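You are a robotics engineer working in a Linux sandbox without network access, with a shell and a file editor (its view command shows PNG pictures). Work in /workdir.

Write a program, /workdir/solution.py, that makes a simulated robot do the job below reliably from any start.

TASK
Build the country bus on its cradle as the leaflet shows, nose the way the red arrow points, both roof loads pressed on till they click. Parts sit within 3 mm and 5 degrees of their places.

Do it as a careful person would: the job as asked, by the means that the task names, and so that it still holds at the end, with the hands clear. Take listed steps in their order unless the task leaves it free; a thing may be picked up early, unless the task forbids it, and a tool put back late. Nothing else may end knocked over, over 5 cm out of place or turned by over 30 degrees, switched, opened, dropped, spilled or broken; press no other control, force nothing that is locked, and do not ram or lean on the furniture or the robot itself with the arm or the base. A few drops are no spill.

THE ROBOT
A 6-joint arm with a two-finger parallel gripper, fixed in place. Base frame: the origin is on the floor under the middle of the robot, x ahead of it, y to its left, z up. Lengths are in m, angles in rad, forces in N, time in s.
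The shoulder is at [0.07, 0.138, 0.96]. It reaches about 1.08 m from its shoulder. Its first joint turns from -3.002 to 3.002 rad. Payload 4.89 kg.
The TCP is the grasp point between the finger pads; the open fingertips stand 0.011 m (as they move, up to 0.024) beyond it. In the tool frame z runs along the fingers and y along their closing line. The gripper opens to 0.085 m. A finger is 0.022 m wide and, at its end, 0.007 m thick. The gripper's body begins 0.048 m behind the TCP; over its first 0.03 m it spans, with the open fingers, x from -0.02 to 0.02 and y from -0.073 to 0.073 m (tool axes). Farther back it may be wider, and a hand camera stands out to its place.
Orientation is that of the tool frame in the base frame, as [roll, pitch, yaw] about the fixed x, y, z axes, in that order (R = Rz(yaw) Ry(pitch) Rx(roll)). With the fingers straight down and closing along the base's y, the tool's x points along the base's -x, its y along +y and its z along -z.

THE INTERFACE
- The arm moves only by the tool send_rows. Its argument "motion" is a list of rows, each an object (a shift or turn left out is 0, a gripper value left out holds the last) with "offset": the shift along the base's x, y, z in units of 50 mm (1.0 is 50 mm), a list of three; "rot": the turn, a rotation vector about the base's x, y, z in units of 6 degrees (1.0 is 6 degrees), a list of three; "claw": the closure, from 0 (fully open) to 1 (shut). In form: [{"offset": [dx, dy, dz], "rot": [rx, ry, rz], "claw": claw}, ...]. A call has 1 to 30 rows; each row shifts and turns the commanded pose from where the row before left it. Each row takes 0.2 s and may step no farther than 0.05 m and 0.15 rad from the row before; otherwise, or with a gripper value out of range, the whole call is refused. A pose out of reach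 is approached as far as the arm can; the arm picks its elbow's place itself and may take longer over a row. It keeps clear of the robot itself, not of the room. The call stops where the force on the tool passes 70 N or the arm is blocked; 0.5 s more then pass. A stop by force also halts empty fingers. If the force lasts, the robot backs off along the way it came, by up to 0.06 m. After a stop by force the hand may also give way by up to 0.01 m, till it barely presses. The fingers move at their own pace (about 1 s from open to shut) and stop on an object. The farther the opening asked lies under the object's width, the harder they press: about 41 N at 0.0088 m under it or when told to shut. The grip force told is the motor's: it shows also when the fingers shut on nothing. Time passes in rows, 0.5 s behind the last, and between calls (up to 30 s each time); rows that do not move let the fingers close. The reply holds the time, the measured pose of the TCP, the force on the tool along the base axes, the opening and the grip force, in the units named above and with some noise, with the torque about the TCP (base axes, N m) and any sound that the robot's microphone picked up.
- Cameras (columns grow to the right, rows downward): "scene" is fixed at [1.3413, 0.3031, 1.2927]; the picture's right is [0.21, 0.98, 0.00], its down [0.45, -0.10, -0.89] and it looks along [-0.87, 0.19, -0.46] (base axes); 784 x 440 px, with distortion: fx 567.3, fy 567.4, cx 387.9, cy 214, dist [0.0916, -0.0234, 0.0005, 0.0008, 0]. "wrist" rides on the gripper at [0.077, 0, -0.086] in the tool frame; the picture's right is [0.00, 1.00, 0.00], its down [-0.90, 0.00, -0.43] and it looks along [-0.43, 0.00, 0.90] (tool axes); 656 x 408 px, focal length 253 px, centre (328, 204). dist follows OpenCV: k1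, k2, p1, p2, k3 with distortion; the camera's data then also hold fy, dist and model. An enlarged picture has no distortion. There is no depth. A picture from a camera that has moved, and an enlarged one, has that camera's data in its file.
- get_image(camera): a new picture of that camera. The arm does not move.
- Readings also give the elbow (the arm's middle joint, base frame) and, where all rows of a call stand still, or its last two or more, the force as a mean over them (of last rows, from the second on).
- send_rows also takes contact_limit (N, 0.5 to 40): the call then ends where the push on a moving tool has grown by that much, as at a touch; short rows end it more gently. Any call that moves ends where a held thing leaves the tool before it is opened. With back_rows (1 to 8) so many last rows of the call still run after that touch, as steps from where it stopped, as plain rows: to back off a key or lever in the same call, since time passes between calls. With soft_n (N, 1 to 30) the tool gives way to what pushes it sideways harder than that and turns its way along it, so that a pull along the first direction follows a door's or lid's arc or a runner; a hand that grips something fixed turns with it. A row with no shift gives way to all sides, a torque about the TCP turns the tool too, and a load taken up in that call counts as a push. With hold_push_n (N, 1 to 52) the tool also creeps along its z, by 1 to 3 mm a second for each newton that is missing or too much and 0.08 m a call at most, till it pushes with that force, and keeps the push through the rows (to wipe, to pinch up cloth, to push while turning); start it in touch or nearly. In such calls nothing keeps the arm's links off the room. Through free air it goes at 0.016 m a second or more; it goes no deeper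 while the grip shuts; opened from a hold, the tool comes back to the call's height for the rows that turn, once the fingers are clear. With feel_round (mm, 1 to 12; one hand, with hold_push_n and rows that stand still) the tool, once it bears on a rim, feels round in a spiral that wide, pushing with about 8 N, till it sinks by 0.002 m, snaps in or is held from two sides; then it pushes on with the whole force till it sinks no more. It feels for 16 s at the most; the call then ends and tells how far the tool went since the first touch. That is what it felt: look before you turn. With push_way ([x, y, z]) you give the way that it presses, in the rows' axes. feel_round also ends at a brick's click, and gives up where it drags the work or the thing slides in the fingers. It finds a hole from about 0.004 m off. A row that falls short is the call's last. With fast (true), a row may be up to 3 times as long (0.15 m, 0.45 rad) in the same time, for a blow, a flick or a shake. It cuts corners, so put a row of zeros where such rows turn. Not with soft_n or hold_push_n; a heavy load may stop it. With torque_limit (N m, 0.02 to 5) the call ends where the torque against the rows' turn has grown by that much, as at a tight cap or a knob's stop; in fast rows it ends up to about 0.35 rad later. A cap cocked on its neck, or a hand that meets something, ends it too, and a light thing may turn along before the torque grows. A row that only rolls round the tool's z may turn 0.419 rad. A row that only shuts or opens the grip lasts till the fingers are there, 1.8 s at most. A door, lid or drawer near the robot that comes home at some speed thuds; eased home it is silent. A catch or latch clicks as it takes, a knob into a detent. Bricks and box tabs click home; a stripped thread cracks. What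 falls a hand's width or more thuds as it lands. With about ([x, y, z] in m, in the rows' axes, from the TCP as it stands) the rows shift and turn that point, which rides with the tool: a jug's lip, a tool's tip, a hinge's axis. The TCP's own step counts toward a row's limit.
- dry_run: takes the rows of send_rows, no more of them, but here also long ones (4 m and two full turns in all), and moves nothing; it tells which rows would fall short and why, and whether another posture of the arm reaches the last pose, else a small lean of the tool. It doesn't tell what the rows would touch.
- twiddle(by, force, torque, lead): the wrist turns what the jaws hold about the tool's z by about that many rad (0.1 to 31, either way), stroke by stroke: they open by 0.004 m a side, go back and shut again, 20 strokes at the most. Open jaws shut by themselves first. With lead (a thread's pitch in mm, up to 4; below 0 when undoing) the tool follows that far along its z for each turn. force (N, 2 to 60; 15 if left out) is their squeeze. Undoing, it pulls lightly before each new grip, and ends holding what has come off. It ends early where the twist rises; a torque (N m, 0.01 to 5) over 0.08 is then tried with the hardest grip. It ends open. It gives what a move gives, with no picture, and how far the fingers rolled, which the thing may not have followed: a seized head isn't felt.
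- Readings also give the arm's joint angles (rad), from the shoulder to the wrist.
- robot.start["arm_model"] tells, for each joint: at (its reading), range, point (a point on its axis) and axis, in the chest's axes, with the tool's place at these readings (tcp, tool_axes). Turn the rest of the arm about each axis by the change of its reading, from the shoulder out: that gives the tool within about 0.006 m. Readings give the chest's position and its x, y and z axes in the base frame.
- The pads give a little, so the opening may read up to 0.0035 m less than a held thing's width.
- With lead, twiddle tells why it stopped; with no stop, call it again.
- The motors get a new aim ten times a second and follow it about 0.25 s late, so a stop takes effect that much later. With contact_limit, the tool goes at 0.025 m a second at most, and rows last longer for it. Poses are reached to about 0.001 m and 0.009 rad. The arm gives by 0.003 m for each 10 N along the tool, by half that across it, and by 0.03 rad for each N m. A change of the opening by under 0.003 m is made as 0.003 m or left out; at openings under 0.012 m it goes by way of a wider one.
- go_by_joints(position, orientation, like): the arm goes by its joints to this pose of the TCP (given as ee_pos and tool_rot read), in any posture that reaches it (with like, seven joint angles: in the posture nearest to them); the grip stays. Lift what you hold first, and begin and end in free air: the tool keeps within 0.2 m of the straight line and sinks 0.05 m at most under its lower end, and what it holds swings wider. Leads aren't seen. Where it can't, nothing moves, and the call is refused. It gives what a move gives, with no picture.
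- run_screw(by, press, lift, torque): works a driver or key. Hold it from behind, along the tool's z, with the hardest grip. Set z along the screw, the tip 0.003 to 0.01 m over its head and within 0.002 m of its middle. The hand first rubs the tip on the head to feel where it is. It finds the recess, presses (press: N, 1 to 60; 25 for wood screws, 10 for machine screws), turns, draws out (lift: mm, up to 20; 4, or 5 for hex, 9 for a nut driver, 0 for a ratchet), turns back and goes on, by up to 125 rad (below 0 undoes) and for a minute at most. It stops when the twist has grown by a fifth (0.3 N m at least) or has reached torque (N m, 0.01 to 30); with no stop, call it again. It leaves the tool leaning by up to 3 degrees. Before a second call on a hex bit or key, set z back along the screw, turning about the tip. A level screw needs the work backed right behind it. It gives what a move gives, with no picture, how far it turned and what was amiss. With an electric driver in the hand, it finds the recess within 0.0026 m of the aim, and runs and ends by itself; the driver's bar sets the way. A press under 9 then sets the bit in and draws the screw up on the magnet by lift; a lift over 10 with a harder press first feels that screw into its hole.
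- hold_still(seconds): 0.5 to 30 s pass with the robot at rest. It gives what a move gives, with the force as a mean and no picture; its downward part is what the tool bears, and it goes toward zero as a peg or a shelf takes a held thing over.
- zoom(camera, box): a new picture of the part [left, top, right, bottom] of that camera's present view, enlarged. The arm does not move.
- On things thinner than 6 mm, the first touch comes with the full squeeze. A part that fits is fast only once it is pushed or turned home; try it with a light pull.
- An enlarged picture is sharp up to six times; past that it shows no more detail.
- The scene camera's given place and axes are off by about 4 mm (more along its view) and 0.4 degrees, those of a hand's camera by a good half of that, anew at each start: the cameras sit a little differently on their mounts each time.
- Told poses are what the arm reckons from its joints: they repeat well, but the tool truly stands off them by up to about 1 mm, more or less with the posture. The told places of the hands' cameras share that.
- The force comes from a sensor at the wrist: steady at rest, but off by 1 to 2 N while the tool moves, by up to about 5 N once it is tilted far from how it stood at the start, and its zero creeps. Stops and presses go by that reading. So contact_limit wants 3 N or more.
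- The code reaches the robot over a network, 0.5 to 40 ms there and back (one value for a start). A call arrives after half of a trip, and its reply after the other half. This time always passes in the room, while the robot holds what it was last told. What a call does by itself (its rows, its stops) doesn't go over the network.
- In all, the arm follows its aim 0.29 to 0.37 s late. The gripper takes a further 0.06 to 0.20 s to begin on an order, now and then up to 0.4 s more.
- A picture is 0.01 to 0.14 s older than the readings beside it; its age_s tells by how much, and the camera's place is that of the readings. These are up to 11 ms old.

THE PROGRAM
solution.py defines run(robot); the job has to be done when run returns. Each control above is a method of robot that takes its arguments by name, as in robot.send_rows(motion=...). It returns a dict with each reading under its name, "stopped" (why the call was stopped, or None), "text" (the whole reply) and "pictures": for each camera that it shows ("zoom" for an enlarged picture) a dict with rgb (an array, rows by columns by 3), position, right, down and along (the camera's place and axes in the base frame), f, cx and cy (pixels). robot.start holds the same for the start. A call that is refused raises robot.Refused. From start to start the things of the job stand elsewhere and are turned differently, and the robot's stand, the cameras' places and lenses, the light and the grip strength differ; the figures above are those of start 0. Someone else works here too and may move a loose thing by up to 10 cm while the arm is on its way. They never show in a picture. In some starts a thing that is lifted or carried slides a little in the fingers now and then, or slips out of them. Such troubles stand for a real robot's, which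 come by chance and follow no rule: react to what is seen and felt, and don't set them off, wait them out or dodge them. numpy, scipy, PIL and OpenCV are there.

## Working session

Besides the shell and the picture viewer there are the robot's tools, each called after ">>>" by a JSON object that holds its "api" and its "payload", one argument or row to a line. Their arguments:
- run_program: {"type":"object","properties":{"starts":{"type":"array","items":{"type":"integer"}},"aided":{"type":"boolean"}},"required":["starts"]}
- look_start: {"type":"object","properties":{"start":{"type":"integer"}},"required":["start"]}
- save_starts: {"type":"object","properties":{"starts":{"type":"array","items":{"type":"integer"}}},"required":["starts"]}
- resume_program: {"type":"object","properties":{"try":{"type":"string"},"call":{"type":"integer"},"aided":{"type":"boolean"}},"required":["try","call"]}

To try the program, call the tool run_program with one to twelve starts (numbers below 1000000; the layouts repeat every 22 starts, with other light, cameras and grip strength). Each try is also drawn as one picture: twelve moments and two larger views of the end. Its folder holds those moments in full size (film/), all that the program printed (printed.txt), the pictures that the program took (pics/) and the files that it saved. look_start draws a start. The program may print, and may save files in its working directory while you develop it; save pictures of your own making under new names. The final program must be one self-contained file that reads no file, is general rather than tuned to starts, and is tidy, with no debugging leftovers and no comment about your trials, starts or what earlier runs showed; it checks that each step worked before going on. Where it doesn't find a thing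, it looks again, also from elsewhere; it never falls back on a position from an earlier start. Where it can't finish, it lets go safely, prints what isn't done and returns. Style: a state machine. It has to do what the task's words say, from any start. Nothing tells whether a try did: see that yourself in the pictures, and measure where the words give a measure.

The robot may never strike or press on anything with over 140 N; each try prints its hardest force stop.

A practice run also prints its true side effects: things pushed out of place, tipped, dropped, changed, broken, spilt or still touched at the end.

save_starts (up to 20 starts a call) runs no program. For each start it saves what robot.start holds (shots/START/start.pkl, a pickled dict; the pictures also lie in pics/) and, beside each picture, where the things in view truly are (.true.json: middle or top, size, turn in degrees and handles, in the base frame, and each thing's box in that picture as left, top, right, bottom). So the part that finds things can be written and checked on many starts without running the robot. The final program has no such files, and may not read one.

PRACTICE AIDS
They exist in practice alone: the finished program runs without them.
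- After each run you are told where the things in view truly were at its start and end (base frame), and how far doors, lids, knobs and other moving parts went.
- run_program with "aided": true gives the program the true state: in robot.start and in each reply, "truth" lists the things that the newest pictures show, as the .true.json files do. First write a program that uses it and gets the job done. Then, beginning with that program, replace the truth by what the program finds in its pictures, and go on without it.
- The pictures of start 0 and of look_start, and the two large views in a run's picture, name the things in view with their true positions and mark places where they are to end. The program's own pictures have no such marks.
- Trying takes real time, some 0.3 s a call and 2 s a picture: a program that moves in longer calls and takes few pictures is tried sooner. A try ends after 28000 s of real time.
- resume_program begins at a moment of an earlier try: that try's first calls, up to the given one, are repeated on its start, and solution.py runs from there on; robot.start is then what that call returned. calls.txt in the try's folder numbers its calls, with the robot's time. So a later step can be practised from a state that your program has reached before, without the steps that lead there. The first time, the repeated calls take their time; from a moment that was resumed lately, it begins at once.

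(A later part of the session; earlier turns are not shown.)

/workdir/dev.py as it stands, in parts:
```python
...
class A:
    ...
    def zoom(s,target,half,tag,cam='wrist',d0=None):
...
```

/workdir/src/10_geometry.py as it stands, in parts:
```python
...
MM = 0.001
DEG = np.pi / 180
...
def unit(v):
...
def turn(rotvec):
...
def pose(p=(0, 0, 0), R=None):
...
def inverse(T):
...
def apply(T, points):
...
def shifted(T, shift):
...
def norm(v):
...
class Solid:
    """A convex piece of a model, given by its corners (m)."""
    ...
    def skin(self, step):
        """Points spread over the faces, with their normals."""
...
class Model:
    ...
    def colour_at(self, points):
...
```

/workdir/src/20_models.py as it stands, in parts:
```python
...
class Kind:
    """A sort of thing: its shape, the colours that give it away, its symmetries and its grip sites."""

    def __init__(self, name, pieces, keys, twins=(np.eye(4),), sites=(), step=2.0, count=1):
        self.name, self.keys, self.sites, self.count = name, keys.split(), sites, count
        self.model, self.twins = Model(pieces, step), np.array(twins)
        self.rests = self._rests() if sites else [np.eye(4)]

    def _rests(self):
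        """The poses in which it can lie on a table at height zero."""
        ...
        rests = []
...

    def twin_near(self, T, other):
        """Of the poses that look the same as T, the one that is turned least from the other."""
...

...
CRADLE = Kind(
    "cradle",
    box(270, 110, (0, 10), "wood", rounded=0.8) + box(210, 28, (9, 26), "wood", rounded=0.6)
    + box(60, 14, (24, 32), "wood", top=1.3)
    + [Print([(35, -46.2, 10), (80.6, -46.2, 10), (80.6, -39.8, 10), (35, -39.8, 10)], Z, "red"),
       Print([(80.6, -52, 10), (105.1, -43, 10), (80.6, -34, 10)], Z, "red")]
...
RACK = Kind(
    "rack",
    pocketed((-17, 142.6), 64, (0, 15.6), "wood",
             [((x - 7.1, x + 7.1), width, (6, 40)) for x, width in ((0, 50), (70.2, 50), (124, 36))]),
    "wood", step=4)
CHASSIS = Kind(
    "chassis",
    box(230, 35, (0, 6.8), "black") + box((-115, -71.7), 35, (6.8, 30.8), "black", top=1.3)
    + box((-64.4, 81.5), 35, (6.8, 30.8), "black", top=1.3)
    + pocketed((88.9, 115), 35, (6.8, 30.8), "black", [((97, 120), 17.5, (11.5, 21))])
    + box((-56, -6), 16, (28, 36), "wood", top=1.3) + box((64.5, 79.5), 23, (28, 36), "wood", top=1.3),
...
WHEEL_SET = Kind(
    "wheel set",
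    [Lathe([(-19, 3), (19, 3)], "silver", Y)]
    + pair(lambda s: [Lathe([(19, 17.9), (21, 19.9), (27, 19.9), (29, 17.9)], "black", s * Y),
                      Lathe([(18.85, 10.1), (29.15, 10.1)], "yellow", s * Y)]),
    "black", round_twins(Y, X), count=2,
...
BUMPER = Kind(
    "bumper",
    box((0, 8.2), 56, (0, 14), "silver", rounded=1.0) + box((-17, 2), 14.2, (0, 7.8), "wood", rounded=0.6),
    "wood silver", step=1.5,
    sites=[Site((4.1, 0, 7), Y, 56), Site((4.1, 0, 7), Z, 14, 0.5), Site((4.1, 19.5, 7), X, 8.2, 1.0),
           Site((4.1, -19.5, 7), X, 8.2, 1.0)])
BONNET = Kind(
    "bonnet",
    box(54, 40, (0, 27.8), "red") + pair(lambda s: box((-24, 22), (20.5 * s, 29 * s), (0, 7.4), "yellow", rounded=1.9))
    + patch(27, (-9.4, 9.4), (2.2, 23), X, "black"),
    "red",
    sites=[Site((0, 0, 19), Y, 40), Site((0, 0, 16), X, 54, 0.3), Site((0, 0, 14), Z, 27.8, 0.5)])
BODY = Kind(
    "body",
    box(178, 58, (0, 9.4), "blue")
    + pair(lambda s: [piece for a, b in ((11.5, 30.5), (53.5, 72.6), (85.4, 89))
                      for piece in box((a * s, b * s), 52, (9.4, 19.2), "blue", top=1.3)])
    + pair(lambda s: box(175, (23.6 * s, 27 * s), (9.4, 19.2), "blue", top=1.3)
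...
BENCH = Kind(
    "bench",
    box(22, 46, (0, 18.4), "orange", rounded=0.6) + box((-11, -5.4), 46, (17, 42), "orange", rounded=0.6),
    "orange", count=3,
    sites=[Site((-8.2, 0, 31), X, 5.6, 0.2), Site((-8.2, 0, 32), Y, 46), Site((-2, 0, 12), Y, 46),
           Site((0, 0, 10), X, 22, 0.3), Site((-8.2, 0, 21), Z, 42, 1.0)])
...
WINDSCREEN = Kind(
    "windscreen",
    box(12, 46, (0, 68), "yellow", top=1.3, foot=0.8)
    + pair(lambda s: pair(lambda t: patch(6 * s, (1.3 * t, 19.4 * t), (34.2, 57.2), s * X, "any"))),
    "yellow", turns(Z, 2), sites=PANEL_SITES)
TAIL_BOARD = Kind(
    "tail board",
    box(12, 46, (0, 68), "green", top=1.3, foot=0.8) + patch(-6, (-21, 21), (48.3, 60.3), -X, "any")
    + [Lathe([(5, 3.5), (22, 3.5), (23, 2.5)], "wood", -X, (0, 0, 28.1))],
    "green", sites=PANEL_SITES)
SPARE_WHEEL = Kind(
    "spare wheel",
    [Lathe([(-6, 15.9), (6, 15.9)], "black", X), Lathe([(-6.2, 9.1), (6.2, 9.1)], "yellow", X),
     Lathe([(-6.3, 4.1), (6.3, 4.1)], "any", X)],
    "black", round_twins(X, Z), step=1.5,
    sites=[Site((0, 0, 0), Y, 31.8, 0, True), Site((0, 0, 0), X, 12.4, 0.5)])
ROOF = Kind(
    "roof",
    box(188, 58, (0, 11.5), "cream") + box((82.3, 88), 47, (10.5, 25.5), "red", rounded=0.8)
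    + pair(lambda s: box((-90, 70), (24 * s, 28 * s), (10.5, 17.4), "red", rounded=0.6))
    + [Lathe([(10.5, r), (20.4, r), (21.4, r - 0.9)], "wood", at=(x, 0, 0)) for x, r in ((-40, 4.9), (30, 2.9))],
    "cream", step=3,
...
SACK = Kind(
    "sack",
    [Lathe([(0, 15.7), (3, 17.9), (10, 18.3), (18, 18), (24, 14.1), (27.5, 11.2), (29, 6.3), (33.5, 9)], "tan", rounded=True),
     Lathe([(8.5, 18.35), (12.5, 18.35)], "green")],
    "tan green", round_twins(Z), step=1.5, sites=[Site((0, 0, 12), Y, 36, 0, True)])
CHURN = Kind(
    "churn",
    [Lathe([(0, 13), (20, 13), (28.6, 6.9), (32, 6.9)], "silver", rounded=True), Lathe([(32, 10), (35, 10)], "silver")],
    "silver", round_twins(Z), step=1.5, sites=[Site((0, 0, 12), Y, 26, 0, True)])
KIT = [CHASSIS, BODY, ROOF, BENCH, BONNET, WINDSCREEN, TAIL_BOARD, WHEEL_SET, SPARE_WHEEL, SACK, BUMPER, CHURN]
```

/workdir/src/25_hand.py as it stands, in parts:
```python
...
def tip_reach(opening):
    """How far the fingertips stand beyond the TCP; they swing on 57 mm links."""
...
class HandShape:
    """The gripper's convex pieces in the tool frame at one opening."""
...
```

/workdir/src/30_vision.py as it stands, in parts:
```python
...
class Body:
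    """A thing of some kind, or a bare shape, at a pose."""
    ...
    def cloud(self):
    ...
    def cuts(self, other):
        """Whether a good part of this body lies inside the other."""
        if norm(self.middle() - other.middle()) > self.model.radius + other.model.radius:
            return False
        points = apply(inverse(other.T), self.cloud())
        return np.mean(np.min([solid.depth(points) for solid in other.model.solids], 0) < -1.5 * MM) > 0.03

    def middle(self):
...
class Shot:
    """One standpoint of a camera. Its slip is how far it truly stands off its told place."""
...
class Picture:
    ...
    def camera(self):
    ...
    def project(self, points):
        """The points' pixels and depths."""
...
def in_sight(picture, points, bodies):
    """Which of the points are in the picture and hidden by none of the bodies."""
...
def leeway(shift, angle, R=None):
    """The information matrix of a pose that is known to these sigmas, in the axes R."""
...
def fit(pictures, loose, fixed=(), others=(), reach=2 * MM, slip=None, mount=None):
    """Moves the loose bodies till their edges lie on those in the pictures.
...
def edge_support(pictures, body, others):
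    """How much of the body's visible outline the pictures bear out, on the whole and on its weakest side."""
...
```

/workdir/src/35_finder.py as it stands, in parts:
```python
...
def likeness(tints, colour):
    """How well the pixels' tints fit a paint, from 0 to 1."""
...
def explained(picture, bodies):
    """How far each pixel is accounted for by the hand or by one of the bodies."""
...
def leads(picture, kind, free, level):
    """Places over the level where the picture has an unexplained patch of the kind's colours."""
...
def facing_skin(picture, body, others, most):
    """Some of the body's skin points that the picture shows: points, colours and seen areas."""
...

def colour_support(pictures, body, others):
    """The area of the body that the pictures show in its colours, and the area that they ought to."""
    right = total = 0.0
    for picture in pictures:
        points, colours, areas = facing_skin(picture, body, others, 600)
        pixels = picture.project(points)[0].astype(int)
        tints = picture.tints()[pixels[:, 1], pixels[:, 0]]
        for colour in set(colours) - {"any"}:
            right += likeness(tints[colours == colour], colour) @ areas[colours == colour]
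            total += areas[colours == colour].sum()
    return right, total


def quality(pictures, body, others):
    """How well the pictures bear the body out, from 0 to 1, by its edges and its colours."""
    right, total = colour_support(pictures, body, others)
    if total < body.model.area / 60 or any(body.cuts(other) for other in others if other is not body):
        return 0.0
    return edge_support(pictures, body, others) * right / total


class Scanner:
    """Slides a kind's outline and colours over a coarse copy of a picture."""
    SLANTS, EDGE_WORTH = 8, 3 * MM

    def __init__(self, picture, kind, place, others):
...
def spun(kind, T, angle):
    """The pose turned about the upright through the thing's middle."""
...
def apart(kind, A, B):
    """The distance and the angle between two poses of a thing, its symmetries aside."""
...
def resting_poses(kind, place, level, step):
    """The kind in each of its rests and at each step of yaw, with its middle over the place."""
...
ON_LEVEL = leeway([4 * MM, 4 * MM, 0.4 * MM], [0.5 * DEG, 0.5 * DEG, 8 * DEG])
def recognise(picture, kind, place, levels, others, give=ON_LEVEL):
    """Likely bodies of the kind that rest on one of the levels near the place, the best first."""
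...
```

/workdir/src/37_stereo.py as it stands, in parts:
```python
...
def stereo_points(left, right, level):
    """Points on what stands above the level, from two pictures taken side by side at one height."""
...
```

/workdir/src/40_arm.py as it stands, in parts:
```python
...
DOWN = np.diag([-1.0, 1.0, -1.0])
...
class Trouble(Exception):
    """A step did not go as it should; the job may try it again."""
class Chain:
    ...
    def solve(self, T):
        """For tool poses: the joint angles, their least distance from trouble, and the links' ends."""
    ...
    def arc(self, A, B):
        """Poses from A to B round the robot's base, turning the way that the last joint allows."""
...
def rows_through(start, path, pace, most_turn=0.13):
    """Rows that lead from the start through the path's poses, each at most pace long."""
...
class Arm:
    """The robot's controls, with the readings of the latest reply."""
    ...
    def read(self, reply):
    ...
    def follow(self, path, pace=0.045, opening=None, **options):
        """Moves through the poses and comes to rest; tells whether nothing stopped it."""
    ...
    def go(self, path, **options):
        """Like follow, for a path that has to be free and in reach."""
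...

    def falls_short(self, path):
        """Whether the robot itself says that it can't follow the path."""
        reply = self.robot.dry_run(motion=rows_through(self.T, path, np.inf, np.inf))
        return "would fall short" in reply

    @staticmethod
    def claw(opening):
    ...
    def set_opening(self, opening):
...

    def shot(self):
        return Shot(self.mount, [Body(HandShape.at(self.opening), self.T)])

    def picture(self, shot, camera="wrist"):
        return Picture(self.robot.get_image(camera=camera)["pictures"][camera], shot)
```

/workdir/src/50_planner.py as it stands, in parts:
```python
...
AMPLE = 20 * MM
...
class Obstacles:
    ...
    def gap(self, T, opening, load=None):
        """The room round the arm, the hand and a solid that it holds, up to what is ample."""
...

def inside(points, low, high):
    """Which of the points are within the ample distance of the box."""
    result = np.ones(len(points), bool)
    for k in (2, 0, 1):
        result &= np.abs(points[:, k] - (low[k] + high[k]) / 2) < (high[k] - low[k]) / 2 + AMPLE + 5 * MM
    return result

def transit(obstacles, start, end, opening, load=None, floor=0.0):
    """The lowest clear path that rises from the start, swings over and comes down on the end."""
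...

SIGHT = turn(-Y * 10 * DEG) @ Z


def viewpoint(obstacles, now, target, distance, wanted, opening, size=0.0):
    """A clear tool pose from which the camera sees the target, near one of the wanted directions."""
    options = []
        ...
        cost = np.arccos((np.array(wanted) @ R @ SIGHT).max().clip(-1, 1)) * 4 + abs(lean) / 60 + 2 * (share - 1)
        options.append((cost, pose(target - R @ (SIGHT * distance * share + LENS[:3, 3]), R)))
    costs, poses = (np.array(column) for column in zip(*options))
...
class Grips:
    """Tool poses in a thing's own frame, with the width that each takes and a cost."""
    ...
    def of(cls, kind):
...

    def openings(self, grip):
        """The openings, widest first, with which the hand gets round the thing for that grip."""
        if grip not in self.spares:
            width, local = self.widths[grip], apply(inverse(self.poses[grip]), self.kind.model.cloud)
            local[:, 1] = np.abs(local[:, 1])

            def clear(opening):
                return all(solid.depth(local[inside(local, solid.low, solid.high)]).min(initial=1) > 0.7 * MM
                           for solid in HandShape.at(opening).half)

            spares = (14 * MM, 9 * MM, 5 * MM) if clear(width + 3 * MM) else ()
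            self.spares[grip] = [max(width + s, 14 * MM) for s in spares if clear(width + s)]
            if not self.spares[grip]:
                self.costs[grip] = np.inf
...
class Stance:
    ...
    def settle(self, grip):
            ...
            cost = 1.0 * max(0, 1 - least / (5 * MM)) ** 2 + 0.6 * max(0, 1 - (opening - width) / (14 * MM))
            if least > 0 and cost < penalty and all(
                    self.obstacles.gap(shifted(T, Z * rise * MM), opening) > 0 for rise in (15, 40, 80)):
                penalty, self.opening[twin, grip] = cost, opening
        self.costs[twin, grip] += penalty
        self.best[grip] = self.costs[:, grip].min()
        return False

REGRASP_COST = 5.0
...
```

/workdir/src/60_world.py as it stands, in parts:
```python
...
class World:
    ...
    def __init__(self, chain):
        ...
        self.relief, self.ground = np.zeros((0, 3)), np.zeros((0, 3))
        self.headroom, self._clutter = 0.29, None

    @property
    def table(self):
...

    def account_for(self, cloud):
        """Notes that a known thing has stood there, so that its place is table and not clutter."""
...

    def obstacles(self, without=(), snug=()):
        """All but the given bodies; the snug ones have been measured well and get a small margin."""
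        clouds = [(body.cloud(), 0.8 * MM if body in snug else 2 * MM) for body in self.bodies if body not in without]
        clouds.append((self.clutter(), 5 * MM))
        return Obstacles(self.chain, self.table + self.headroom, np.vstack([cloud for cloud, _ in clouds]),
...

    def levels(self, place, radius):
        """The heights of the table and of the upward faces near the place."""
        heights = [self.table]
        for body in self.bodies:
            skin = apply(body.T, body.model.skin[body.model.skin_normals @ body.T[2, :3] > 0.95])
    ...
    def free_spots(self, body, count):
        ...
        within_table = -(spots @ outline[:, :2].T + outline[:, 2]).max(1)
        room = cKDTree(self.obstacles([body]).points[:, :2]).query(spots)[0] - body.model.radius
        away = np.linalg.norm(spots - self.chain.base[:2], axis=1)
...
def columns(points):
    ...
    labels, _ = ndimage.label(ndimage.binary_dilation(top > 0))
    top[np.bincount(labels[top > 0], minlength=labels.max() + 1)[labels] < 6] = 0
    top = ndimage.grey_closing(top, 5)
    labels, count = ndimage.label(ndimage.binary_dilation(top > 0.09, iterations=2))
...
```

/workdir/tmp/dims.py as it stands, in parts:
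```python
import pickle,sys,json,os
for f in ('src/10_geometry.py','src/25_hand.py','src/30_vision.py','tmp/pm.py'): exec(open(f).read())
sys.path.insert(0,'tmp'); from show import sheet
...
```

```bash
cd /workdir; python3 - <<'E'
def sub(p,a,b,n=1):
    s=open(p).read(); assert s.count(a)>=1,(p,a); open(p,'w').write(s.replace(a,b) if n==0 else s.replace(a,b,n))
# finder: colours weigh by the root of their area; overlap is a penalty
p='src/35_finder.py'; s=open(p).read()
i,j=s.index('def colour_support'),s.index('class Scanner')
s=s[:i]+'''def colour_support(pictures, body, others):
    """How well the pictures show the body's colours, and the share of its skin that they see."""
    right, total = np.zeros((2, len(body.model.colours)))
    for picture in pictures:
        points, colours, areas = facing_skin(picture, body, others, 600)
        pixels = picture.project(points)[0].astype(int)
        tints = picture.tints()[pixels[:, 1], pixels[:, 0]]
        for k, colour in enumerate(body.model.colours):
            if colour != "any":
                right[k] += likeness(tints[colours == colour], colour) @ areas[colours == colour]
                total[k] += areas[colours == colour].sum()
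    weights = (total + 20 * MM ** 2) ** -0.3
    return float(right @ weights / (total @ weights + 1e-12)), total.sum() / body.model.area


def quality(pictures, body, others):
    """How well the pictures bear the body out, from 0 to 1, by its edges and its colours."""
    colours, seen = colour_support(pictures, body, others)
    if seen < 1 / 60:
        return 0.0
    clashes = any(body.cuts(other) for other in others if other is not body)
    return edge_support(pictures, body, others) * colours * (0.6 if clashes else 1.0)


'''+s[j:]
open(p,'w').write(s)
sub('src/30_vision.py','''        if norm(self.middle() - other.middle()) > self.model.radius + other.model.radius:
            return False
        points = apply(inverse(other.T), self.cloud())
        return np.mean(np.min([solid.depth(points) for solid in other.model.solids], 0) < -1.5 * MM) > 0.03
''','''        if norm(self.middle() - other.middle()) > self.model.radius + other.model.radius:
            return False
        core = apply(inverse(other.T) @ self.T, self.model.skin - 2 * MM * self.model.skin_normals)
        return np.mean(other.model.colour_at(core) != "") > 0.05
''')
sub('src/40_arm.py','''    def shot(self):
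        return Shot(self.mount, [Body(HandShape.at(self.opening), self.T)])

    def picture(self, shot, camera="wrist"):
        return Picture(self.robot.get_image(camera=camera)["pictures"][camera], shot)
''','''    def scene_picture(self):
        return Picture(self.robot.get_image(camera="scene")["pictures"]["scene"], Shot())

    def picture(self):
        shot = Shot(self.mount, [Body(HandShape.at(self.opening), self.T)])
        return Picture(self.robot.get_image(camera="wrist")["pictures"]["wrist"], shot)

    def enlarge(self, wide, points, margin):
        """The part of the hand's present picture that has the points in it, with a margin (m)."""
        pixels, depth = wide.project(points)
        pixels = pixels.clip(0, wide.size)
        span = np.ptp(pixels, axis=0) + 2 * margin * wide.f / np.median(depth)
        size = wide.size * np.clip((span / wide.size).max(), 1 / 6, 1)
        corner = np.clip((pixels.min(0) + pixels.max(0) - size) / 2, 0, wide.size - size)
        box = np.r_[corner, corner + size]
        picture = Picture(self.robot.zoom(camera="wrist", box=box.tolist())["pictures"]["zoom"], wide.shot)
        left, top, right, bottom = np.round(box).astype(int)
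        picture.grey = wide.grey * picture.rgb.mean((0, 1)) / np.maximum(wide.rgb[top:bottom, left:right].mean((0, 1)), 1)
        return picture
''')
sub('src/40_arm.py','''    def falls_short(self, path):
        """Whether the robot itself says that it can't follow the path."""
        reply = self.robot.dry_run(motion=rows_through(self.T, path, np.inf, np.inf))
        return "would fall short" in reply

''','''    def feel(self, T, limit, pace=5 * MM):
        """Moves slowly to the pose; tells whether it got there without touching anything."""
        return self.follow([T], pace, contact_limit=limit)

''')
# planner
sub('src/50_planner.py','def viewpoint(obstacles, now, target, distance, wanted, opening, size=0.0):\n    """A clear tool pose from which the camera sees the target, near one of the wanted directions."""',
'def viewpoint(obstacles, now, opening, target, distance, wanted, size, lengthwise=np.zeros(3)):\n    """A clear tool pose from which the camera sees the target, near one of the wanted directions.\n\n    The picture\'s long side is laid lengthwise where that is given.\n    """')
sub('src/50_planner.py','''        options.append((cost, pose(''','''        cost += norm(np.cross(R[:, 1], lengthwise))
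        options.append((cost, pose(''')
sub('src/50_planner.py','''SIGHT = turn''','''def way_out(T):
    """The direction, as nearly up as can be, in which open fingers slide off what is between them."""
    return unit(Z - T[:3, 1] * T[2, 1])


def hover(obstacles, T, way, opening, load=None):
    """The nearest pose that way from T with room to spare all round."""
    for rise in np.arange(0, 0.2, 5 * MM):
        if obstacles.gap(shifted(T, way * rise), opening, load) > 12 * MM:
            return shifted(T, way * rise)
    raise Trouble("there is no room over the place")


SIGHT = turn''')
sub('src/50_planner.py','''            if least > 0 and cost < penalty and all(
                    self.obstacles.gap(shifted(T, Z * rise * MM), opening) > 0 for rise in (15, 40, 80)):
                penalty, self.opening[twin, grip] = cost, opening
''','''            if least > 0 and cost < penalty and all(
                    self.obstacles.gap(shifted(T, way_out(T) * rise * MM), opening) > 0
                    and self.grips.clears(inverse(self.frames[twin]) @ shifted(T, way_out(T) * rise * MM), opening)
                    for rise in (12, 30, 55, 80)):
                penalty, self.opening[twin, grip] = cost, opening
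''')
sub('src/50_planner.py','''    def openings(self, grip):
        """The openings, widest first, with which the hand gets round the thing for that grip."""
        if grip not in self.spares:
            width, local = self.widths[grip], apply(inverse(self.poses[grip]), self.kind.model.cloud)
            local[:, 1] = np.abs(local[:, 1])

            def clear(opening):
                return all(solid.depth(local[inside(local, solid.low, solid.high)]).min(initial=1) > 0.7 * MM
                           for solid in HandShape.at(opening).half)

            spares = (14 * MM, 9 * MM, 5 * MM) if clear(width + 3 * MM) else ()
            self.spares[grip] = [max(width + s, 14 * MM) for s in spares if clear(width + s)]
''','''    def clears(self, T, opening):
        """Whether the hand, at that pose in the thing's frame, is clear of the thing."""
        local = apply(inverse(T), self.kind.model.cloud)
        local[:, 1] = np.abs(local[:, 1])
        return all(solid.depth(local[inside(local, solid.low, solid.high, MM)]).min(initial=1) > 0.7 * MM
                   for solid in HandShape.at(opening).half)

    def openings(self, grip):
        """The openings, widest first, with which the hand gets round the thing for that grip."""
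        if grip not in self.spares:
            T, width = self.poses[grip], self.widths[grip]
            spares = (14 * MM, 9 * MM, 5 * MM) if self.clears(T, width + 3 * MM) else ()
            self.spares[grip] = [max(width + s, 14 * MM) for s in spares if self.clears(T, width + s)]
''')
sub('src/50_planner.py','''def inside(points, low, high):
    """Which of the points are within the ample distance of the box."""''','''def inside(points, low, high, margin=AMPLE + 5 * MM):
    """Which of the points are within the margin of the box."""''')
sub('src/50_planner.py','/ 2 + AMPLE + 5 * MM\n','/ 2 + margin\n')
# world
sub('src/60_world.py','''        self.headroom, self._clutter = 0.29, None
''','''        self.headroom, self._clutter = 0.29, None
        self.built, self.lost = [], {}
''')
sub('src/60_world.py','''    def account_for(self, cloud):''','''    def forget(self, body):
        """Drops a body that is not where it was, and notes where to begin looking for it."""
        self.bodies.remove(body)
        self.lost[body.kind] = body.middle()
        if body in self.built:
            self.built.remove(body)

    def lacks(self, kind):
        return sum(body.kind is kind for body in self.bodies) < kind.count

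    def others(self, body):
        return [other for other in self.bodies if other is not body]

    def account_for(self, cloud):''')
sub('src/60_world.py','''    def obstacles(self, without=(), snug=()):
        """All but the given bodies; the snug ones have been measured well and get a small margin."""
        clouds = [(body.cloud(), 0.8 * MM if body in snug else 2 * MM) for body in self.bodies if body not in without]
''','''    def obstacles(self, without=None):
        """All but the given body. What has been built is measured well and gets a small margin."""
        clouds = [(body.cloud(), 0.8 * MM if body in self.built else 2 * MM) for body in self.others(without)]
''')
sub('src/60_world.py','self.obstacles([body])','self.obstacles(body)')
sub('src/60_world.py','''    def levels(self, place, radius):
        """The heights of the table and of the upward faces near the place."""
        heights = [self.table]
        for body in self.bodies:''','''    def levels(self, place, radius, without=None):
        """The heights of the table and of the upward faces near the place."""
        heights = [self.table]
        for body in self.others(without):''')
sub('src/60_world.py','''    top[np.bincount(labels[top > 0], minlength=labels.max() + 1)[labels] < 6] = 0
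''','''    area, tallest = np.bincount(labels[top > 0], minlength=labels.max() + 1), np.zeros(labels.max() + 1)
    np.maximum.at(tallest, labels, top)
    top[(area < np.where(tallest < 30 * MM, 16, 6))[labels]] = 0
''')
E
cat > src/70_eyes.py <<'E'


# ---------------------------------------------------------------- looking

SURE, LIKELY, DOUBTFUL = 0.5, 0.36, 0.22
TABLE_HEIGHTS = np.arange(0.55, 0.95, 0.025)
SURVEY_STATIONS = [(0.36, -0.16), (0.03, -0.16), (-0.3, -0.16), (-0.3, 0.14), (0.03, 0.14), (0.36, 0.14)]
UPRIGHT = leeway(20 * MM, [0.05 * DEG, 0.05 * DEG, 5 * DEG])
FREE = leeway(4 * MM, 8 * DEG)
ARM_ERROR = leeway(0.5 * MM, 0.06 * DEG)


def slants(R, slope, ways=(X, Y, -X, -Y)):
    """Directions of sight that go down at that slope, along the given ways in the axes R."""
    return [unit(slope * unit(R[:3, :3] @ way * [1, 1, 0]) - Z) for way in ways]


def best_of(bodies):
    return max(bodies, key=lambda body: body.quality, default=Body(CRADLE, np.eye(4)))


def cradle_in(picture, enlarge=None):
    """The likeliest cradle in a picture, at any table height."""
    found = []
    for place in leads(picture, CRADLE, 1 - explained(picture, ()), TABLE_HEIGHTS.mean())[:6]:
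        if norm(place[:2]) < 1.3:
            closer = enlarge(picture, place[None], 1.5 * CRADLE.model.radius) if enlarge else picture
            found += recognise(closer, CRADLE, place, TABLE_HEIGHTS, (), UPRIGHT)
    return best_of(found)


class Eyes:
    """Takes the hand's camera where it is needed, and keeps the world's bodies true to its pictures."""

    def __init__(self, arm, world):
        self.arm, self.world, self.hunches = arm, world, []

    def look_at(self, target, distance, wanted=(-Z,), size=None, **options):
        arm, obstacles = self.arm, self.world.obstacles()
        T = viewpoint(obstacles, arm.T, arm.opening, target, distance, wanted, size or distance, **options)
        arm.go(transit(obstacles, arm.T, T, arm.opening))
        return arm.picture()

    def locate_cradle(self):
        """Looks down from high up: where the fixed camera has the cradle, and else all round the robot."""
        arm, chain = self.arm, self.arm.chain
        high = chain.base[2] + 0.25
        arm.go([shifted(arm.T, Z * (high - arm.T[2, 3]))])
        for sweep in np.array([0, 50, 100, 150, -50, -100, -150]) * DEG:
            hint, places = cradle_in(arm.scene_picture()), [chain.base + 0.6 * turn(Z * sweep) @ X]
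            for place in ([hint.middle()] if hint.quality > DOUBTFUL else []) + places:
                out = (place - chain.base) * [1, 1, 0]
                at = chain.base + unit(out) * np.clip(norm(out), 0.45, 0.7)
                arm.go(chain.arc(arm.T, pose(np.r_[at[:2], high], turn(Z * np.arctan2(out[1], out[0])) @ DOWN)))
                cradle = cradle_in(arm.picture(), arm.enlarge)
                if cradle.quality > LIKELY:
                    return cradle
        return None

    def calibrate(self, distance):
        """Measures the cradle, and the camera's place on the hand, from four sides."""
        cradle, pictures = self.world.cradle, []
        for way in slants(cradle.T, 0.5):
            wide = self.look_at(cradle.middle(), distance, [way], 0.05)
            pictures.append(self.arm.enlarge(wide, cradle.cloud(), 15 * MM))
        for reach in (8 * MM, 2 * MM):
            fit(pictures, {cradle: UPRIGHT}, others=self.world.bodies, reach=reach, slip=leeway(0.3 * MM, 0.03 * DEG),
                mount=leeway(4 * MM, 0.3 * DEG))
        rivals = [cradle, Body(CRADLE, spun(CRADLE, cradle.T, np.pi))]
        for rival in rivals:
            rival.quality = quality(pictures, rival, self.world.others(cradle))
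        cradle.T = best_of(rivals).T
        if best_of(rivals).quality < LIKELY:
            raise Trouble("the cradle is not clear in the pictures")

    def survey(self):
        """Maps the table round the cradle from pairs of pictures, and recognises what lies there."""
        arm, world = self.arm, self.world
        for station in SURVEY_STATIONS:
            first = self.look_at(apply(world.cradle.T, np.r_[station, 0]), 0.425, lengthwise=world.cradle.T[:3, 0])
            aside = arm.T[:3, :2] @ [20 * MM, 35 * MM] * [1, 1, 0]
            arm.go([max((shifted(arm.T, s * aside) for s in (-1, 1)), key=lambda T: arm.chain.solve(T)[1])])
            second = arm.picture()
            world.add_relief(stereo_points(first, second, world.table))
            self.search(second, [RACK] + KIT)

    def search(self, wide, kinds):
        """Follows the picture's leads to the missing things of these kinds."""
        world, eye = self.world, wide.camera()[:3, 3]
        clutter = world.clutter()
        tall = cKDTree(clutter[clutter[:, 2] > world.table + 80 * MM])
        for kind in filter(world.lacks, kinds):
            places = [place for place in leads(wide, kind, 1 - explained(wide, world.bodies), world.table)
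                      if world.in_work_area(place) and norm(place - eye) < 1.6 * (eye[2] - world.table)
                      and in_sight(wide, place + 0.7 * kind.model.radius * np.array([X, Y, -X, -Y]), ()).sum() > 2
                      and tall.query(np.linspace(eye, place, 60))[0].min() > 13 * MM]
            for place in places[:kind.count + 3]:
                picture = self.arm.enlarge(wide, place[None], 1.4 * kind.model.radius + 12 * MM)
                body = best_of(recognise(picture, kind, place, world.levels(place, 15 * MM), world.bodies))
                if any(body.cuts(other) for other in world.bodies if other.kind is kind):
                    continue
                if body.quality > SURE:
                    world.add(body)
                elif body.quality > DOUBTFUL:
                    self.hunches.append(body)
                if not world.lacks(kind):
                    break

    def follow_hunches(self, kind):
        """Takes a close look at the likeliest of the doubtful sightings of that kind."""
        hunches = sorted((body for body in self.hunches if body.kind is kind), key=lambda body: -body.quality)
        self.hunches = [body for body in self.hunches if body.kind is not kind]
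        for _ in range(3):
            hunches = [body for body in hunches if not any(body.cuts(other) for other in self.world.bodies
                                                           if other.kind is kind)]
            if hunches and self.world.lacks(kind):
                body = hunches[0]
                hunches = [other for other in hunches if norm(other.middle() - body.middle()) > 20 * MM]
                if self.inspect(body):
                    self.world.add(body)

    def track_down(self, kind, everywhere):
        """Looks for the missing things of a kind: near where one was lost, and then all over."""
        world, views = self.world, []
        if kind in world.lost:
            place = np.r_[world.lost.pop(kind)[:2], world.table]
            views += [(place, 0.3, -Z)] + [(place, 0.3, way) for way in slants(world.cradle.T, 0.6, (Y, X, -X))]
        for way in [-Z] + slants(world.cradle.T, 0.5, (Y, X, -X)) if everywhere else ():
            views += [(apply(world.cradle.T, np.r_[station, 0]), 0.36, way) for station in SURVEY_STATIONS]
        self.follow_hunches(kind)
        for place, distance, way in views:
            if world.lacks(kind):
                self.search(self.look_at(place, distance, [way]), [kind])
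                self.follow_hunches(kind)

    def inspect(self, body):
        """Takes a close look at a loose body and corrects its pose; tells whether it is there."""
        kind, world, pictures = body.kind, self.world, []
        others, rivals = world.others(body), [Body(kind, body.T)]
        wanted = slants(body.T, 0.7, kind.telling) if kind.telling else slants(body.T, 0.5)
        for give, enough in ((ON_LEVEL, SURE), (FREE, LIKELY)):
            wide = self.look_at(body.middle(), 0.17 + 0.8 * kind.model.radius, wanted, kind.model.radius + 10 * MM)
            pictures.append(self.arm.enlarge(wide, body.cloud(), 20 * MM))
            rivals += recognise(pictures[-1], kind, body.middle(), world.levels(body.middle(), 15 * MM, body), others)
            for rival in rivals:
                fit(pictures, {rival: give}, others=others, reach=2 * MM if give is ON_LEVEL else 4 * MM)
                rival.quality = quality(pictures, rival, others)
            if best_of(rivals).quality > enough:
                body.T, body.quality, body.pictures = best_of(rivals).T, best_of(rivals).quality, pictures
                self.recheck(wide, body)
                return True
            if colour_support(pictures, best_of(rivals), others)[0] < 0.4:
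                break
            wanted = slants(wide.camera() @ pose(R=align(X, Z)), 0.6, (turn(Z * np.pi / 2) @ X, turn(-Z * np.pi / 2) @ X))
        return False

    def recheck(self, wide, known):
        """Forgets the loose bodies, other than the known one, that the picture shows to be gone."""
        world, eye = self.world, wide.camera()[:3, 3]
        clutter = cKDTree(world.clutter())
        for body in world.others(known):
            if body.kind in KIT and body not in world.built and norm(body.middle() - eye) < 0.4 \
                    and clutter.query(np.linspace(eye, body.middle(), 40))[0].min() > 15 * MM + body.model.radius / 2:
                colours, seen = colour_support([wide], body, world.bodies)
                if seen > 0.12 and colours < 0.3:
                    world.forget(body)

    def measure(self, body, give, reach, also=()):
        """Fits the body to a new picture, taken as the arm stands, beside what has been built."""
        world, wide = self.world, self.arm.picture()
        pictures = [self.arm.enlarge(wide, np.vstack([body.cloud(), *also]), 12 * MM)]
        near = [other for other in world.built if other is not body and norm(other.middle() - body.middle()) < 0.2]
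        fit([wide] + pictures, {}, near, world.bodies, MM, ARM_ERROR)
        fit(pictures, {body: give}, others=world.bodies, reach=reach)
        body.quality = quality(pictures, body, world.bodies)
        return wide, pictures
E
cat > src/80_job.py <<'E'


# ---------------------------------------------------------------- the leaflet

@dataclass
class Step:
    """A part's seat in its support's frame (mm), and the way out of it to where the part is free (mm)."""
    kind: Kind
    support: Kind
    at: tuple
    standoff: np.ndarray
    clicks: bool = False
    body: Body = None
    tries: int = 0


def leaflet():
    return [Step(CHASSIS, CRADLE, (0, 0, 26), 9 * Z),
            Step(WHEEL_SET, CHASSIS, (-68, 0, 10), 44 * Z),
            Step(WHEEL_SET, CHASSIS, (85.2, 0, 10), 44 * Z),
            Step(BUMPER, CHASSIS, (115, 0, 12.3), 21 * X),
            Step(BONNET, CHASSIS, (87.4, 0, 30.8), 10 * Z),
            Step(BODY, CHASSIS, (-31, 0, 30.8), 10 * Z),
            Step(BENCH, BODY, (-42, 0, 9.4), 24 * Z),
            Step(BENCH, BODY, (0, 0, 9.4), 24 * Z),
            Step(BENCH, BODY, (42, 0, 9.4), 24 * Z),
            Step(TAIL_BOARD, BODY, (-79, 0, 9.4), 24 * Z),
            Step(WINDSCREEN, BODY, (79, 0, 9.4), 24 * Z),
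            Step(SPARE_WHEEL, TAIL_BOARD, (-12, 0, 28.1), -21 * X),
            Step(ROOF, BODY, (0, 0, 72.4), 9 * Z),
            Step(SACK, ROOF, (-40, 0, 11.5), 13 * Z, clicks=True),
            Step(CHURN, ROOF, (30, 0, 11.5), 13 * Z, clicks=True)]


# ---------------------------------------------------------------- the job

MOST_TRIES, MOST_TROUBLES = 14, 60
SQUEEZE, TOUCH = 10 * MM, 5.0


class Job:
    """The state machine. Each state is a method that does one thing, checks it and returns the next state."""

    def __init__(self, robot):
        self.robot, self.arm = robot, Arm(robot)
        self.world = World(self.arm.chain)
        self.eyes, self.steps = Eyes(self.arm, self.world), leaflet()
        self.step = self.body = None
        self.leg = None         # the stances between which the body is carried, and the grip
        self.in_hand = None     # the body's pose in the tool frame, while it is held
        self.width = 0.0        # the width of what is held
        self.goal = None        # the stance that it is carried to
        self.to_seat = False
        self.pushes = self.troubles = 0

    def run(self):
        state = self.locate
        while state:
            try:
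                state = state()
            except (Trouble, self.robot.Refused) as trouble:
                print(f"{state.__name__}: {trouble}")
                self.troubles += 1
                state = self.recover if self.troubles < MOST_TROUBLES else self.finish

    # -------- what the states share

    def done(self, step):
        return step.body in self.world.built

    def seat(self, step):
        """The step's seat on its support as that truly stands, and its standoff in base axes."""
        support = next(body for body in self.world.built if body.kind is step.support)
        return support.T @ pose(np.array(step.at) * MM), support.T[:3, :3] @ step.standoff * MM

    def holds(self):
        return self.in_hand is not None and self.arm.opening > max(self.width - 0.7 * SQUEEZE, 1.5 * MM)

    def load(self):
        return Solid(apply(self.in_hand, self.body.model.corners), "")

    def stance(self, grips, T, obstacles, standoff=np.zeros(3), cost=0.0):
        return Stance(grips, T, obstacles.near(T[:3, 3], 0.5), standoff, cost)

    def stops(self, grips, obstacles):
        """Stances on free parts of the table, where the body can be left and taken anew."""
        kind, stops = self.body.kind, []
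        for rank, spot in enumerate(self.world.free_spots(self.body, 3)):
            near = obstacles.near(np.r_[spot, 0], 0.5)
            for T in resting_poses(kind, spot, self.world.table, 30 * DEG):
                stops.append(Stance(grips, T, near, 5 * MM * Z, 0.2 * rank + kind.wobble(T)))
        return stops

    # -------- getting to know the table

    def locate(self):
        cradle = self.eyes.locate_cradle()
        if cradle is None:
            print("The cradle is nowhere to be seen.")
            return self.finish
        self.world = self.eyes.world = World(self.arm.chain)
        self.world.cradle = cradle
        self.world.add(cradle)
        self.eyes.calibrate(0.46)
        return self.survey

    def survey(self):
        world = self.world
        self.eyes.survey()
        world.headroom = 0.0
        for kind in [RACK] + KIT:
            self.eyes.track_down(kind, everywhere=False)
        self.eyes.calibrate(0.24)
        world.built.append(world.cradle)
        return self.find

    # -------- one part

    def find(self):
        """Picks the leaflet's next step and takes a close look at a part for it."""
        world = self.world
        self.step = step = next((step for step in self.steps if not self.done(step)), None)
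        if step is None:
            return self.review
        step.tries += 1
        if step.tries > MOST_TRIES:
            return self.finish
        for kind in list(world.lost):
            self.eyes.track_down(kind, everywhere=False)
        if world.lacks(step.kind):
            self.eyes.track_down(step.kind, everywhere=True)
        loose = [body for body in world.bodies if body.kind is step.kind and body not in world.built]
        if not loose:
            print(f"The {step.kind.name} is nowhere to be seen.")
            return self.finish
        if self.body not in loose:
            self.body = min(loose, key=lambda body: norm(body.middle() - self.seat(step)[0][:3, 3]))
        if not self.eyes.inspect(self.body):
            world.forget(self.body)
        return self.find if world.lost else self.plan

    def plan(self):
        """Chooses a grip that serves all the way to the seat, or else the first leg of a way by the table."""
        body, (seat, standoff) = self.body, self.seat(self.step)
        grips, obstacles = Grips.of(body.kind), self.world.obstacles(body)
        start, goal = self.stance(grips, body.T, obstacles), self.stance(grips, seat, obstacles, standoff)
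        cost, self.leg = best_route(grips, start, [], goal, 1500)
        if cost > REGRASP_COST + 2:
            cost, self.leg = best_route(grips, start, self.stops(grips, obstacles), goal, 1500)
        if self.leg is None:
            raise Trouble(f"there is no way to take the {body.kind.name}")
        self.to_seat = self.leg[2] is goal
        return self.pick

    def pick(self):
        """Goes over the part, makes sure that it still lies there, and grips it."""
        arm, world, body = self.arm, self.world, self.body
        start, grip, self.goal = self.leg
        tool, opening = start.tool(grip)
        self.width, planned = start.grips.widths[grip], body.T
        over = hover(world.obstacles(), tool, way_out(tool), opening)
        arm.go(transit(world.obstacles(), arm.T, over, max(opening, arm.opening)), opening=opening)
        wide = arm.picture()
        picture = arm.enlarge(wide, body.cloud(), 12 * MM)
        fit([picture], {body: ON_LEVEL}, others=world.bodies, reach=2 * MM)
        distance, angle = apart(body.kind, body.T, planned)
        if distance > 3 * MM or angle > 5 * DEG or quality([picture], body, world.bodies) < 0.5 * body.quality:
            body.T = planned
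            raise Trouble(f"the {body.kind.name} is not where it was")
        self.eyes.recheck(wide, body)
        if world.lost:
            return self.find
        tool = body.T @ inverse(planned) @ tool
        if not arm.feel(tool, TOUCH) and norm(arm.T[:3, 3] - tool[:3, 3]) > 2 * MM:
            raise Trouble(f"the fingers met something on their way to the {body.kind.name}")
        self.in_hand = inverse(arm.T) @ body.T
        arm.set_opening(self.width - SQUEEZE)
        if not self.holds() or arm.opening > self.width + 2.5 * MM:
            self.in_hand = None
            arm.set_opening(opening)
            raise Trouble(f"the fingers did not close on the {body.kind.name}")
        self.target = self.goal.tool(grip)[0] @ self.in_hand
        return self.carry

    def carry(self):
        """Lifts the part and takes it to a pose just clear of its goal."""
        arm, obstacles = self.arm, self.world.obstacles(self.body)
        tool = shifted(self.target @ inverse(self.in_hand), self.goal.standoff + 6 * MM * unit(self.goal.standoff))
        arm.go([shifted(arm.T, 12 * MM * Z)], pace=6 * MM)
        arm.go(transit(obstacles, arm.T, hover(obstacles, tool, Z, self.width, self.load()), self.width, self.load()), pace=0.03)
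        self.pushes = 0
        return self.align

    def align(self):
        """Measures the part in the hand against its goal, and lines it up at the standoff."""
        arm, body, goal = self.arm, self.body, self.goal
        for _ in range(5):
            if not self.holds():
                raise Trouble(f"the {body.kind.name} has left the fingers")
            body.T = arm.T @ self.in_hand
            self.eyes.measure(body, leeway([2 * MM, 0.4 * MM, 2 * MM], np.array([0.5, 4, 0.5]) * DEG, arm.T), 2 * MM)
            self.in_hand = inverse(arm.T) @ body.T
            self.target = body.kind.twin_near(goal.T, body.T)
            ready = shifted(self.target, goal.standoff)
            distance, angle = apart(body.kind, ready, body.T)
            if distance < MM and angle < 1.2 * DEG:
                return self.insert
            tool = ready @ inverse(self.in_hand)
            level = shifted(tool, (arm.T - tool)[:3, 3] @ Z * Z)
            if distance > 4 * MM and not arm.feel(level, TOUCH) or not arm.feel(tool, TOUCH):
                raise Trouble(f"the {body.kind.name} met something on its way down")
        raise Trouble(f"the {body.kind.name} can't be lined up")

    def insert(self):
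        """Moves the part home by feel."""
        arm, body, out = self.arm, self.body, unit(self.goal.standoff)
        tool = self.target @ inverse(self.in_hand)
        for limit in (TOUCH, 2 * TOUCH):
            arm.feel(shifted(tool, -2 * MM * out), limit, 2.5 * MM)
            body.T = arm.T @ self.in_hand
            short = (body.T - self.target)[:3, 3] @ out
            if not self.holds():
                return self.release
            if short < (4 * MM if self.step.clicks or not self.to_seat else MM):
                return self.release
        self.pushes += 1
        arm.follow([shifted(tool, self.goal.standoff)], 5 * MM)
        if self.pushes > 3:
            raise Trouble(f"the {body.kind.name} does not go in")
        return self.align

    def release(self):
        """Opens the fingers as far as there is room and takes the hand clear."""
        arm, body = self.arm, self.body
        obstacles = self.world.obstacles(body)
        openings = [max(self.width + spare * MM, 14 * MM) for spare in (14, 9, 5)]
        opening = next((o for o in openings if obstacles.gap(arm.T, o) > 0.5 * MM), openings[-1])
        self.in_hand = None
        arm.set_opening(opening)
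        arm.go([hover(self.world.obstacles(), shifted(arm.T, 30 * MM * way_out(arm.T)), way_out(arm.T), opening)], pace=0.012)
        if not self.to_seat:
            self.step.tries -= 0.5
            return self.find
        return self.press if self.step.clicks else self.verify

    def press(self):
        """Pushes a roof load down with the closed fingertips till it clicks."""
        arm, body = self.arm, self.body
        top = np.r_[body.middle()[:2], body.cloud()[:, 2].max()]
        tool = pose(top + Z * tip_reach(0), align(arm.T[:3, 2], -Z) @ arm.T[:3, :3])
        arm.go([shifted(arm.T, 15 * MM * Z), shifted(tool, 15 * MM * Z)], pace=0.015)
        arm.set_opening(0)
        arm.feel(shifted(tool, -3 * MM * Z), TOUCH, 2.5 * MM)
        for _ in range(12):
            arm.follow([shifted(arm.T, -20 * MM * Z)], 2 * MM, contact_limit=10)
            if "click" in arm.text or arm.force[2] > 50:
                break
        arm.go([shifted(tool, 30 * MM * Z)], pace=0.012)
        return self.verify

    def verify(self):
        """Looks whether the part sits in its seat."""
        body, seat = self.body, self.seat(self.step)[0]
        body.T = body.kind.twin_near(body.T, seat)
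        self.eyes.measure(body, leeway(MM, 1.5 * DEG), 2 * MM)
        distance, angle = apart(body.kind, body.T, seat)
        if body.quality < DOUBTFUL or distance > 2 * MM or angle > 3.5 * DEG:
            raise Trouble(f"the {body.kind.name} is not in its seat")
        self.step.body = body
        self.world.built.append(body)
        print(f"The {body.kind.name} is in place.")
        return self.find

    # -------- trouble, and the end

    def recover(self):
        arm, world = self.arm, self.world
        if not world.built:
            return self.locate
        if self.holds():
            return self.finish
        if self.in_hand is not None:
            self.body.T, self.in_hand = arm.T @ self.in_hand, None
            world.forget(self.body)
        arm.follow([shifted(arm.T, 40 * MM * way_out(arm.T))], 0.01)
        return self.find

    def review(self):
        return self.finish

    def finish(self):
        self.arm.follow([shifted(self.arm.T, 80 * MM * Z)])
        undone = [step.kind.name for step in self.steps if not self.done(step)]
        print("Not done: " + ", ".join(undone) if undone else "The bus is built.")


def run(robot):
    Job(robot).run()
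E
python3 - <<'E'
def sub(p,a,b):
    s=open(p).read(); assert s.count(a)>=1,(p,a); open(p,'w').write(s.replace(a,b,1))
p='/workdir/src/20_models.py'
sub(p,'''    """A sort of thing: its shape, the colours that give it away, its symmetries and its grip sites."""

    def __init__(self, name, pieces, keys, twins=(np.eye(4),), sites=(), step=2.0, count=1):
        self.name, self.keys, self.sites, self.count = name, keys.split(), sites, count
''','''    """A sort of thing: its shape, the colours that give it away, its symmetries and its grip sites.

    Where it looks much the same both ways round, telling gives the lines of sight that settle it.
    """

    def __init__(self, name, pieces, keys, twins=(np.eye(4),), sites=(), step=2.0, count=1, telling=()):
        self.name, self.keys, self.sites, self.count, self.telling = name, keys.split(), sites, count, telling
''')
sub(p,'''    def twin_near(self''','''    def wobble(self, T):
        """A cost for leaving the thing at this pose on a table: high if it rolls or tips easily."""
        corners, weight = apply(T, self.model.corners), apply(T, self.model.skin.mean(0))
        foot = corners[corners[:, 2] < corners[:, 2].min() + 0.3 * MM]
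        sides = ConvexHull(foot[:, :2], qhull_options="QJ").equations
        tipping = -(sides[:, :2] @ weight[:2] + sides[:, 2]).max() / (weight[2] - foot[0, 2])
        return 4 * max(0.0, 1 - tipping / 0.3)

    def twin_near(self''')
sub(p,'''    "red",
    sites''','''    "red", telling=(X, -X),
    sites''')
E
cat > tmp/t8.py <<'E'
# offline planner test on the surveyed layouts
exec(open('/workdir/tmp/emu.py').read())
class R: Refused=KeyError
for run in RUNS[int(sys.argv[1])::int(sys.argv[2])]:
    D,shots,B=load(run); r=R(); r.start=pickle.load(open('shots/0/start.pkl','rb')); J=Job(r); W=J.world
    W.cradle=B[-1]; W.headroom=0; W.built=[B[-1]]
    for b in B: W.add(b)
    for a,b in zip(shots[::2],shots[1::2]): W.add_relief(stereo_points(a.wide,b.wide,0.74))
    print(run)
    for s in J.steps:
        J.step=s; seat,so=J.seat(s)
        J.body=b=min((b for b in B if b.kind is s.kind and b not in W.built),key=lambda b:norm(b.middle()-seat[:3,3]))
        txt=''
        for hop in range(4):
            t0=time.time()
            try: J.plan()
            except Trouble as e: txt+=f' FAIL {e} {time.time()-t0:.1f}s'; break
            a,g,c=J.leg; Ta,oa=a.tool(g); Tc,oc=c.tool(g)
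            txt+=f' | {time.time()-t0:.1f}s w{a.grips.widths[g]*1e3:.0f} c{a.grips.costs[g]:.1f}+{a.best[g]:.1f}+{c.best[g]:.1f} lean {np.arccos(-Ta[2,2].clip(-1,1))/DEG:.0f}>{np.arccos(-Tc[2,2].clip(-1,1))/DEG:.0f} sp{(oa-a.grips.widths[g])*1e3:.0f},{(oc-a.grips.widths[g])*1e3:.0f}'
            b.T=Tc@inverse(Ta)@b.T
            if J.to_seat: break
        print(f'  {s.kind.name:12}',txt,flush=True)
        b.T=seat; W.built.append(b); s.body=b
E
export OMP_NUM_THREADS=1; timeout 550 python3 tmp/t8.py 0 5 > tmp/o0 2>&1 & timeout 550 python3 tmp/t8.py 3 5 > tmp/o1 2>&1; wait; cat tmp/o0 tmp/o1
```

```text
runs/011_start12
  chassis       | 0.3s w35 c0.0+0.0+0.0 lean 0>0 sp14,14
  wheel set     | 0.2s w58 c0.0+0.0+0.0 lean 0>0 sp14,14
  wheel set     | 0.1s w58 c0.0+0.0+0.0 lean 0>0 sp14,14
  bumper        | 1.1s w56 c0.9+0.6+0.0 lean 0>0 sp14,14
  bonnet        | 0.1s w40 c0.1+0.1+0.1 lean 10>10 sp14,14
  body          | 0.2s w58 c0.0+0.1+0.1 lean 10>10 sp14,14
  bench         | 0.2s w6 c0.2+0.0+0.0 lean 0>0 sp14,14
  bench         | 0.1s w6 c0.2+0.0+0.0 lean 0>0 sp14,14
  bench         | 0.1s w6 c0.2+0.0+0.0 lean 0>0 sp14,14
  tail board    | 0.2s w46 c0.0+0.0+0.0 lean 0>0 sp14,14
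  windscreen    | 0.2s w46 c0.0+0.0+0.0 lean 0>0 sp14,14
  spare wheel   FAIL there is no way to take the spare wheel 6.8s
  roof          | 0.4s w58 c0.5+0.3+0.0 lean 0>0 sp14,14
  sack          | 1.6s w36 c0.2+0.0+0.0 lean 0>0 sp14,14
  churn         | 3.6s w26 c0.3+0.7+2.7 lean 30>60 sp14,14
runs/012_start2
  chassis       | 0.1s w35 c0.0+0.0+0.0 lean 0>0 sp14,14
  wheel set     | 2.2s w58 c0.0+0.1+0.0 lean 0>0 sp14,14
  wheel set     | 4.7s w58 c0.0+0.1+0.0 lean 5>5 sp14,14
  bumper        | 0.3s w56 c0.5+0.1+0.2 lean 0>0 sp14,14
  bonnet        | 0.0s w40 c0.0+0.0+0.0 lean 0>0 sp14,14
  body          | 0.0s w58 c0.0+0.0+0.0 lean 0>0 sp14,14
  bench         | 0.1s w6 c0.2+0.0+0.0 lean 0>0 sp14,14
  bench         | 0.8s w46 c1.2+0.8+0.6 lean 10>10 sp5,14
  bench         | 0.1s w6 c0.2+0.0+0.0 lean 0>0 sp14,14
  tail board    | 0.0s w46 c0.0+0.0+0.0 lean 0>0 sp14,14
  windscreen    | 0.0s w46 c0.0+0.0+0.0 lean 0>0 sp14,14
  spare wheel   | 0.4s w32 c0.8+3.0+1.3 lean 60>30 sp14,14
  roof          | 0.1s w58 c0.5+0.3+0.0 lean 0>0 sp14,14
  sack          | 1.0s w36 c0.4+0.3+0.3 lean 20>20 sp14,14
  churn         | 1.0s w26 c0.6+1.5+3.0 lean 20>70 sp5,14
runs/012_start16
  chassis       | 0.3s w35 c0.0+0.0+0.0 lean 0>0 sp14,14
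  wheel set     | 0.2s w58 c0.0+0.0+0.0 lean 0>0 sp14,14
  wheel set     | 0.1s w58 c0.0+0.0+0.0 lean 0>0 sp14,14
  bumper        | 0.4s w56 c0.5+0.1+0.2 lean 0>0 sp14,14
  bonnet        | 0.1s w40 c0.0+0.0+0.0 lean 0>0 sp14,14
  body          | 0.2s w58 c0.0+0.1+0.1 lean 10>10 sp14,14
  bench         | 0.3s w6 c0.2+0.0+0.0 lean 0>0 sp14,14
  bench         | 0.1s w6 c0.2+0.0+0.0 lean 0>0 sp14,14
  bench         | 0.1s w6 c0.2+0.0+0.0 lean 0>0 sp14,14
  tail board    | 0.2s w46 c0.0+0.0+0.0 lean 0>0 sp14,14
  windscreen    | 0.2s w46 c0.0+0.0+0.0 lean 0>0 sp14,14
  spare wheel   FAIL there is no way to take the spare wheel 16.4s
  roof          | 0.4s w58 c0.8+0.1+0.0 lean 0>0 sp14,14
  sack          | 1.3s w36 c0.6+1.1+0.6 lean 30>30 sp14,14
  churn         FAIL there is no way to take the churn 10.6s
runs/012_start4
  chassis       | 0.1s w35 c0.0+0.0+0.0 lean 0>0 sp14,14
  wheel set     | 0.1s w58 c0.0+0.0+0.0 lean 0>0 sp14,14
  wheel set     | 0.1s w58 c0.0+0.0+0.0 lean 0>0 sp14,14
  bumper        | 0.2s w56 c0.5+0.1+0.2 lean 0>0 sp14,14
  bonnet        | 0.0s w40 c0.0+0.0+0.0 lean 0>0 sp14,14
  body          | 0.0s w58 c0.0+0.1+0.1 lean 10>10 sp14,14
  bench         | 1.0s w46 c1.2+0.1+0.6 lean 10>10 sp14,14
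  bench         | 0.1s w6 c0.2+0.0+0.0 lean 0>0 sp14,14
  bench         | 0.4s w6 c0.4+2.0+1.4 lean 50>50 sp14,14
  tail board    | 0.0s w46 c0.0+0.0+0.0 lean 0>0 sp14,14
  windscreen    | 0.0s w46 c0.0+0.0+0.0 lean 0>0 sp14,14
  spare wheel   FAIL there is no way to take the spare wheel 10.9s
  roof          | 0.1s w58 c0.8+0.1+0.0 lean 0>0 sp14,14
  sack          | 0.4s w36 c0.6+1.2+1.0 lean 40>40 sp14,14
  churn         | 2.9s w26 c0.3+0.7+2.7 lean 30>60 sp14,14
```

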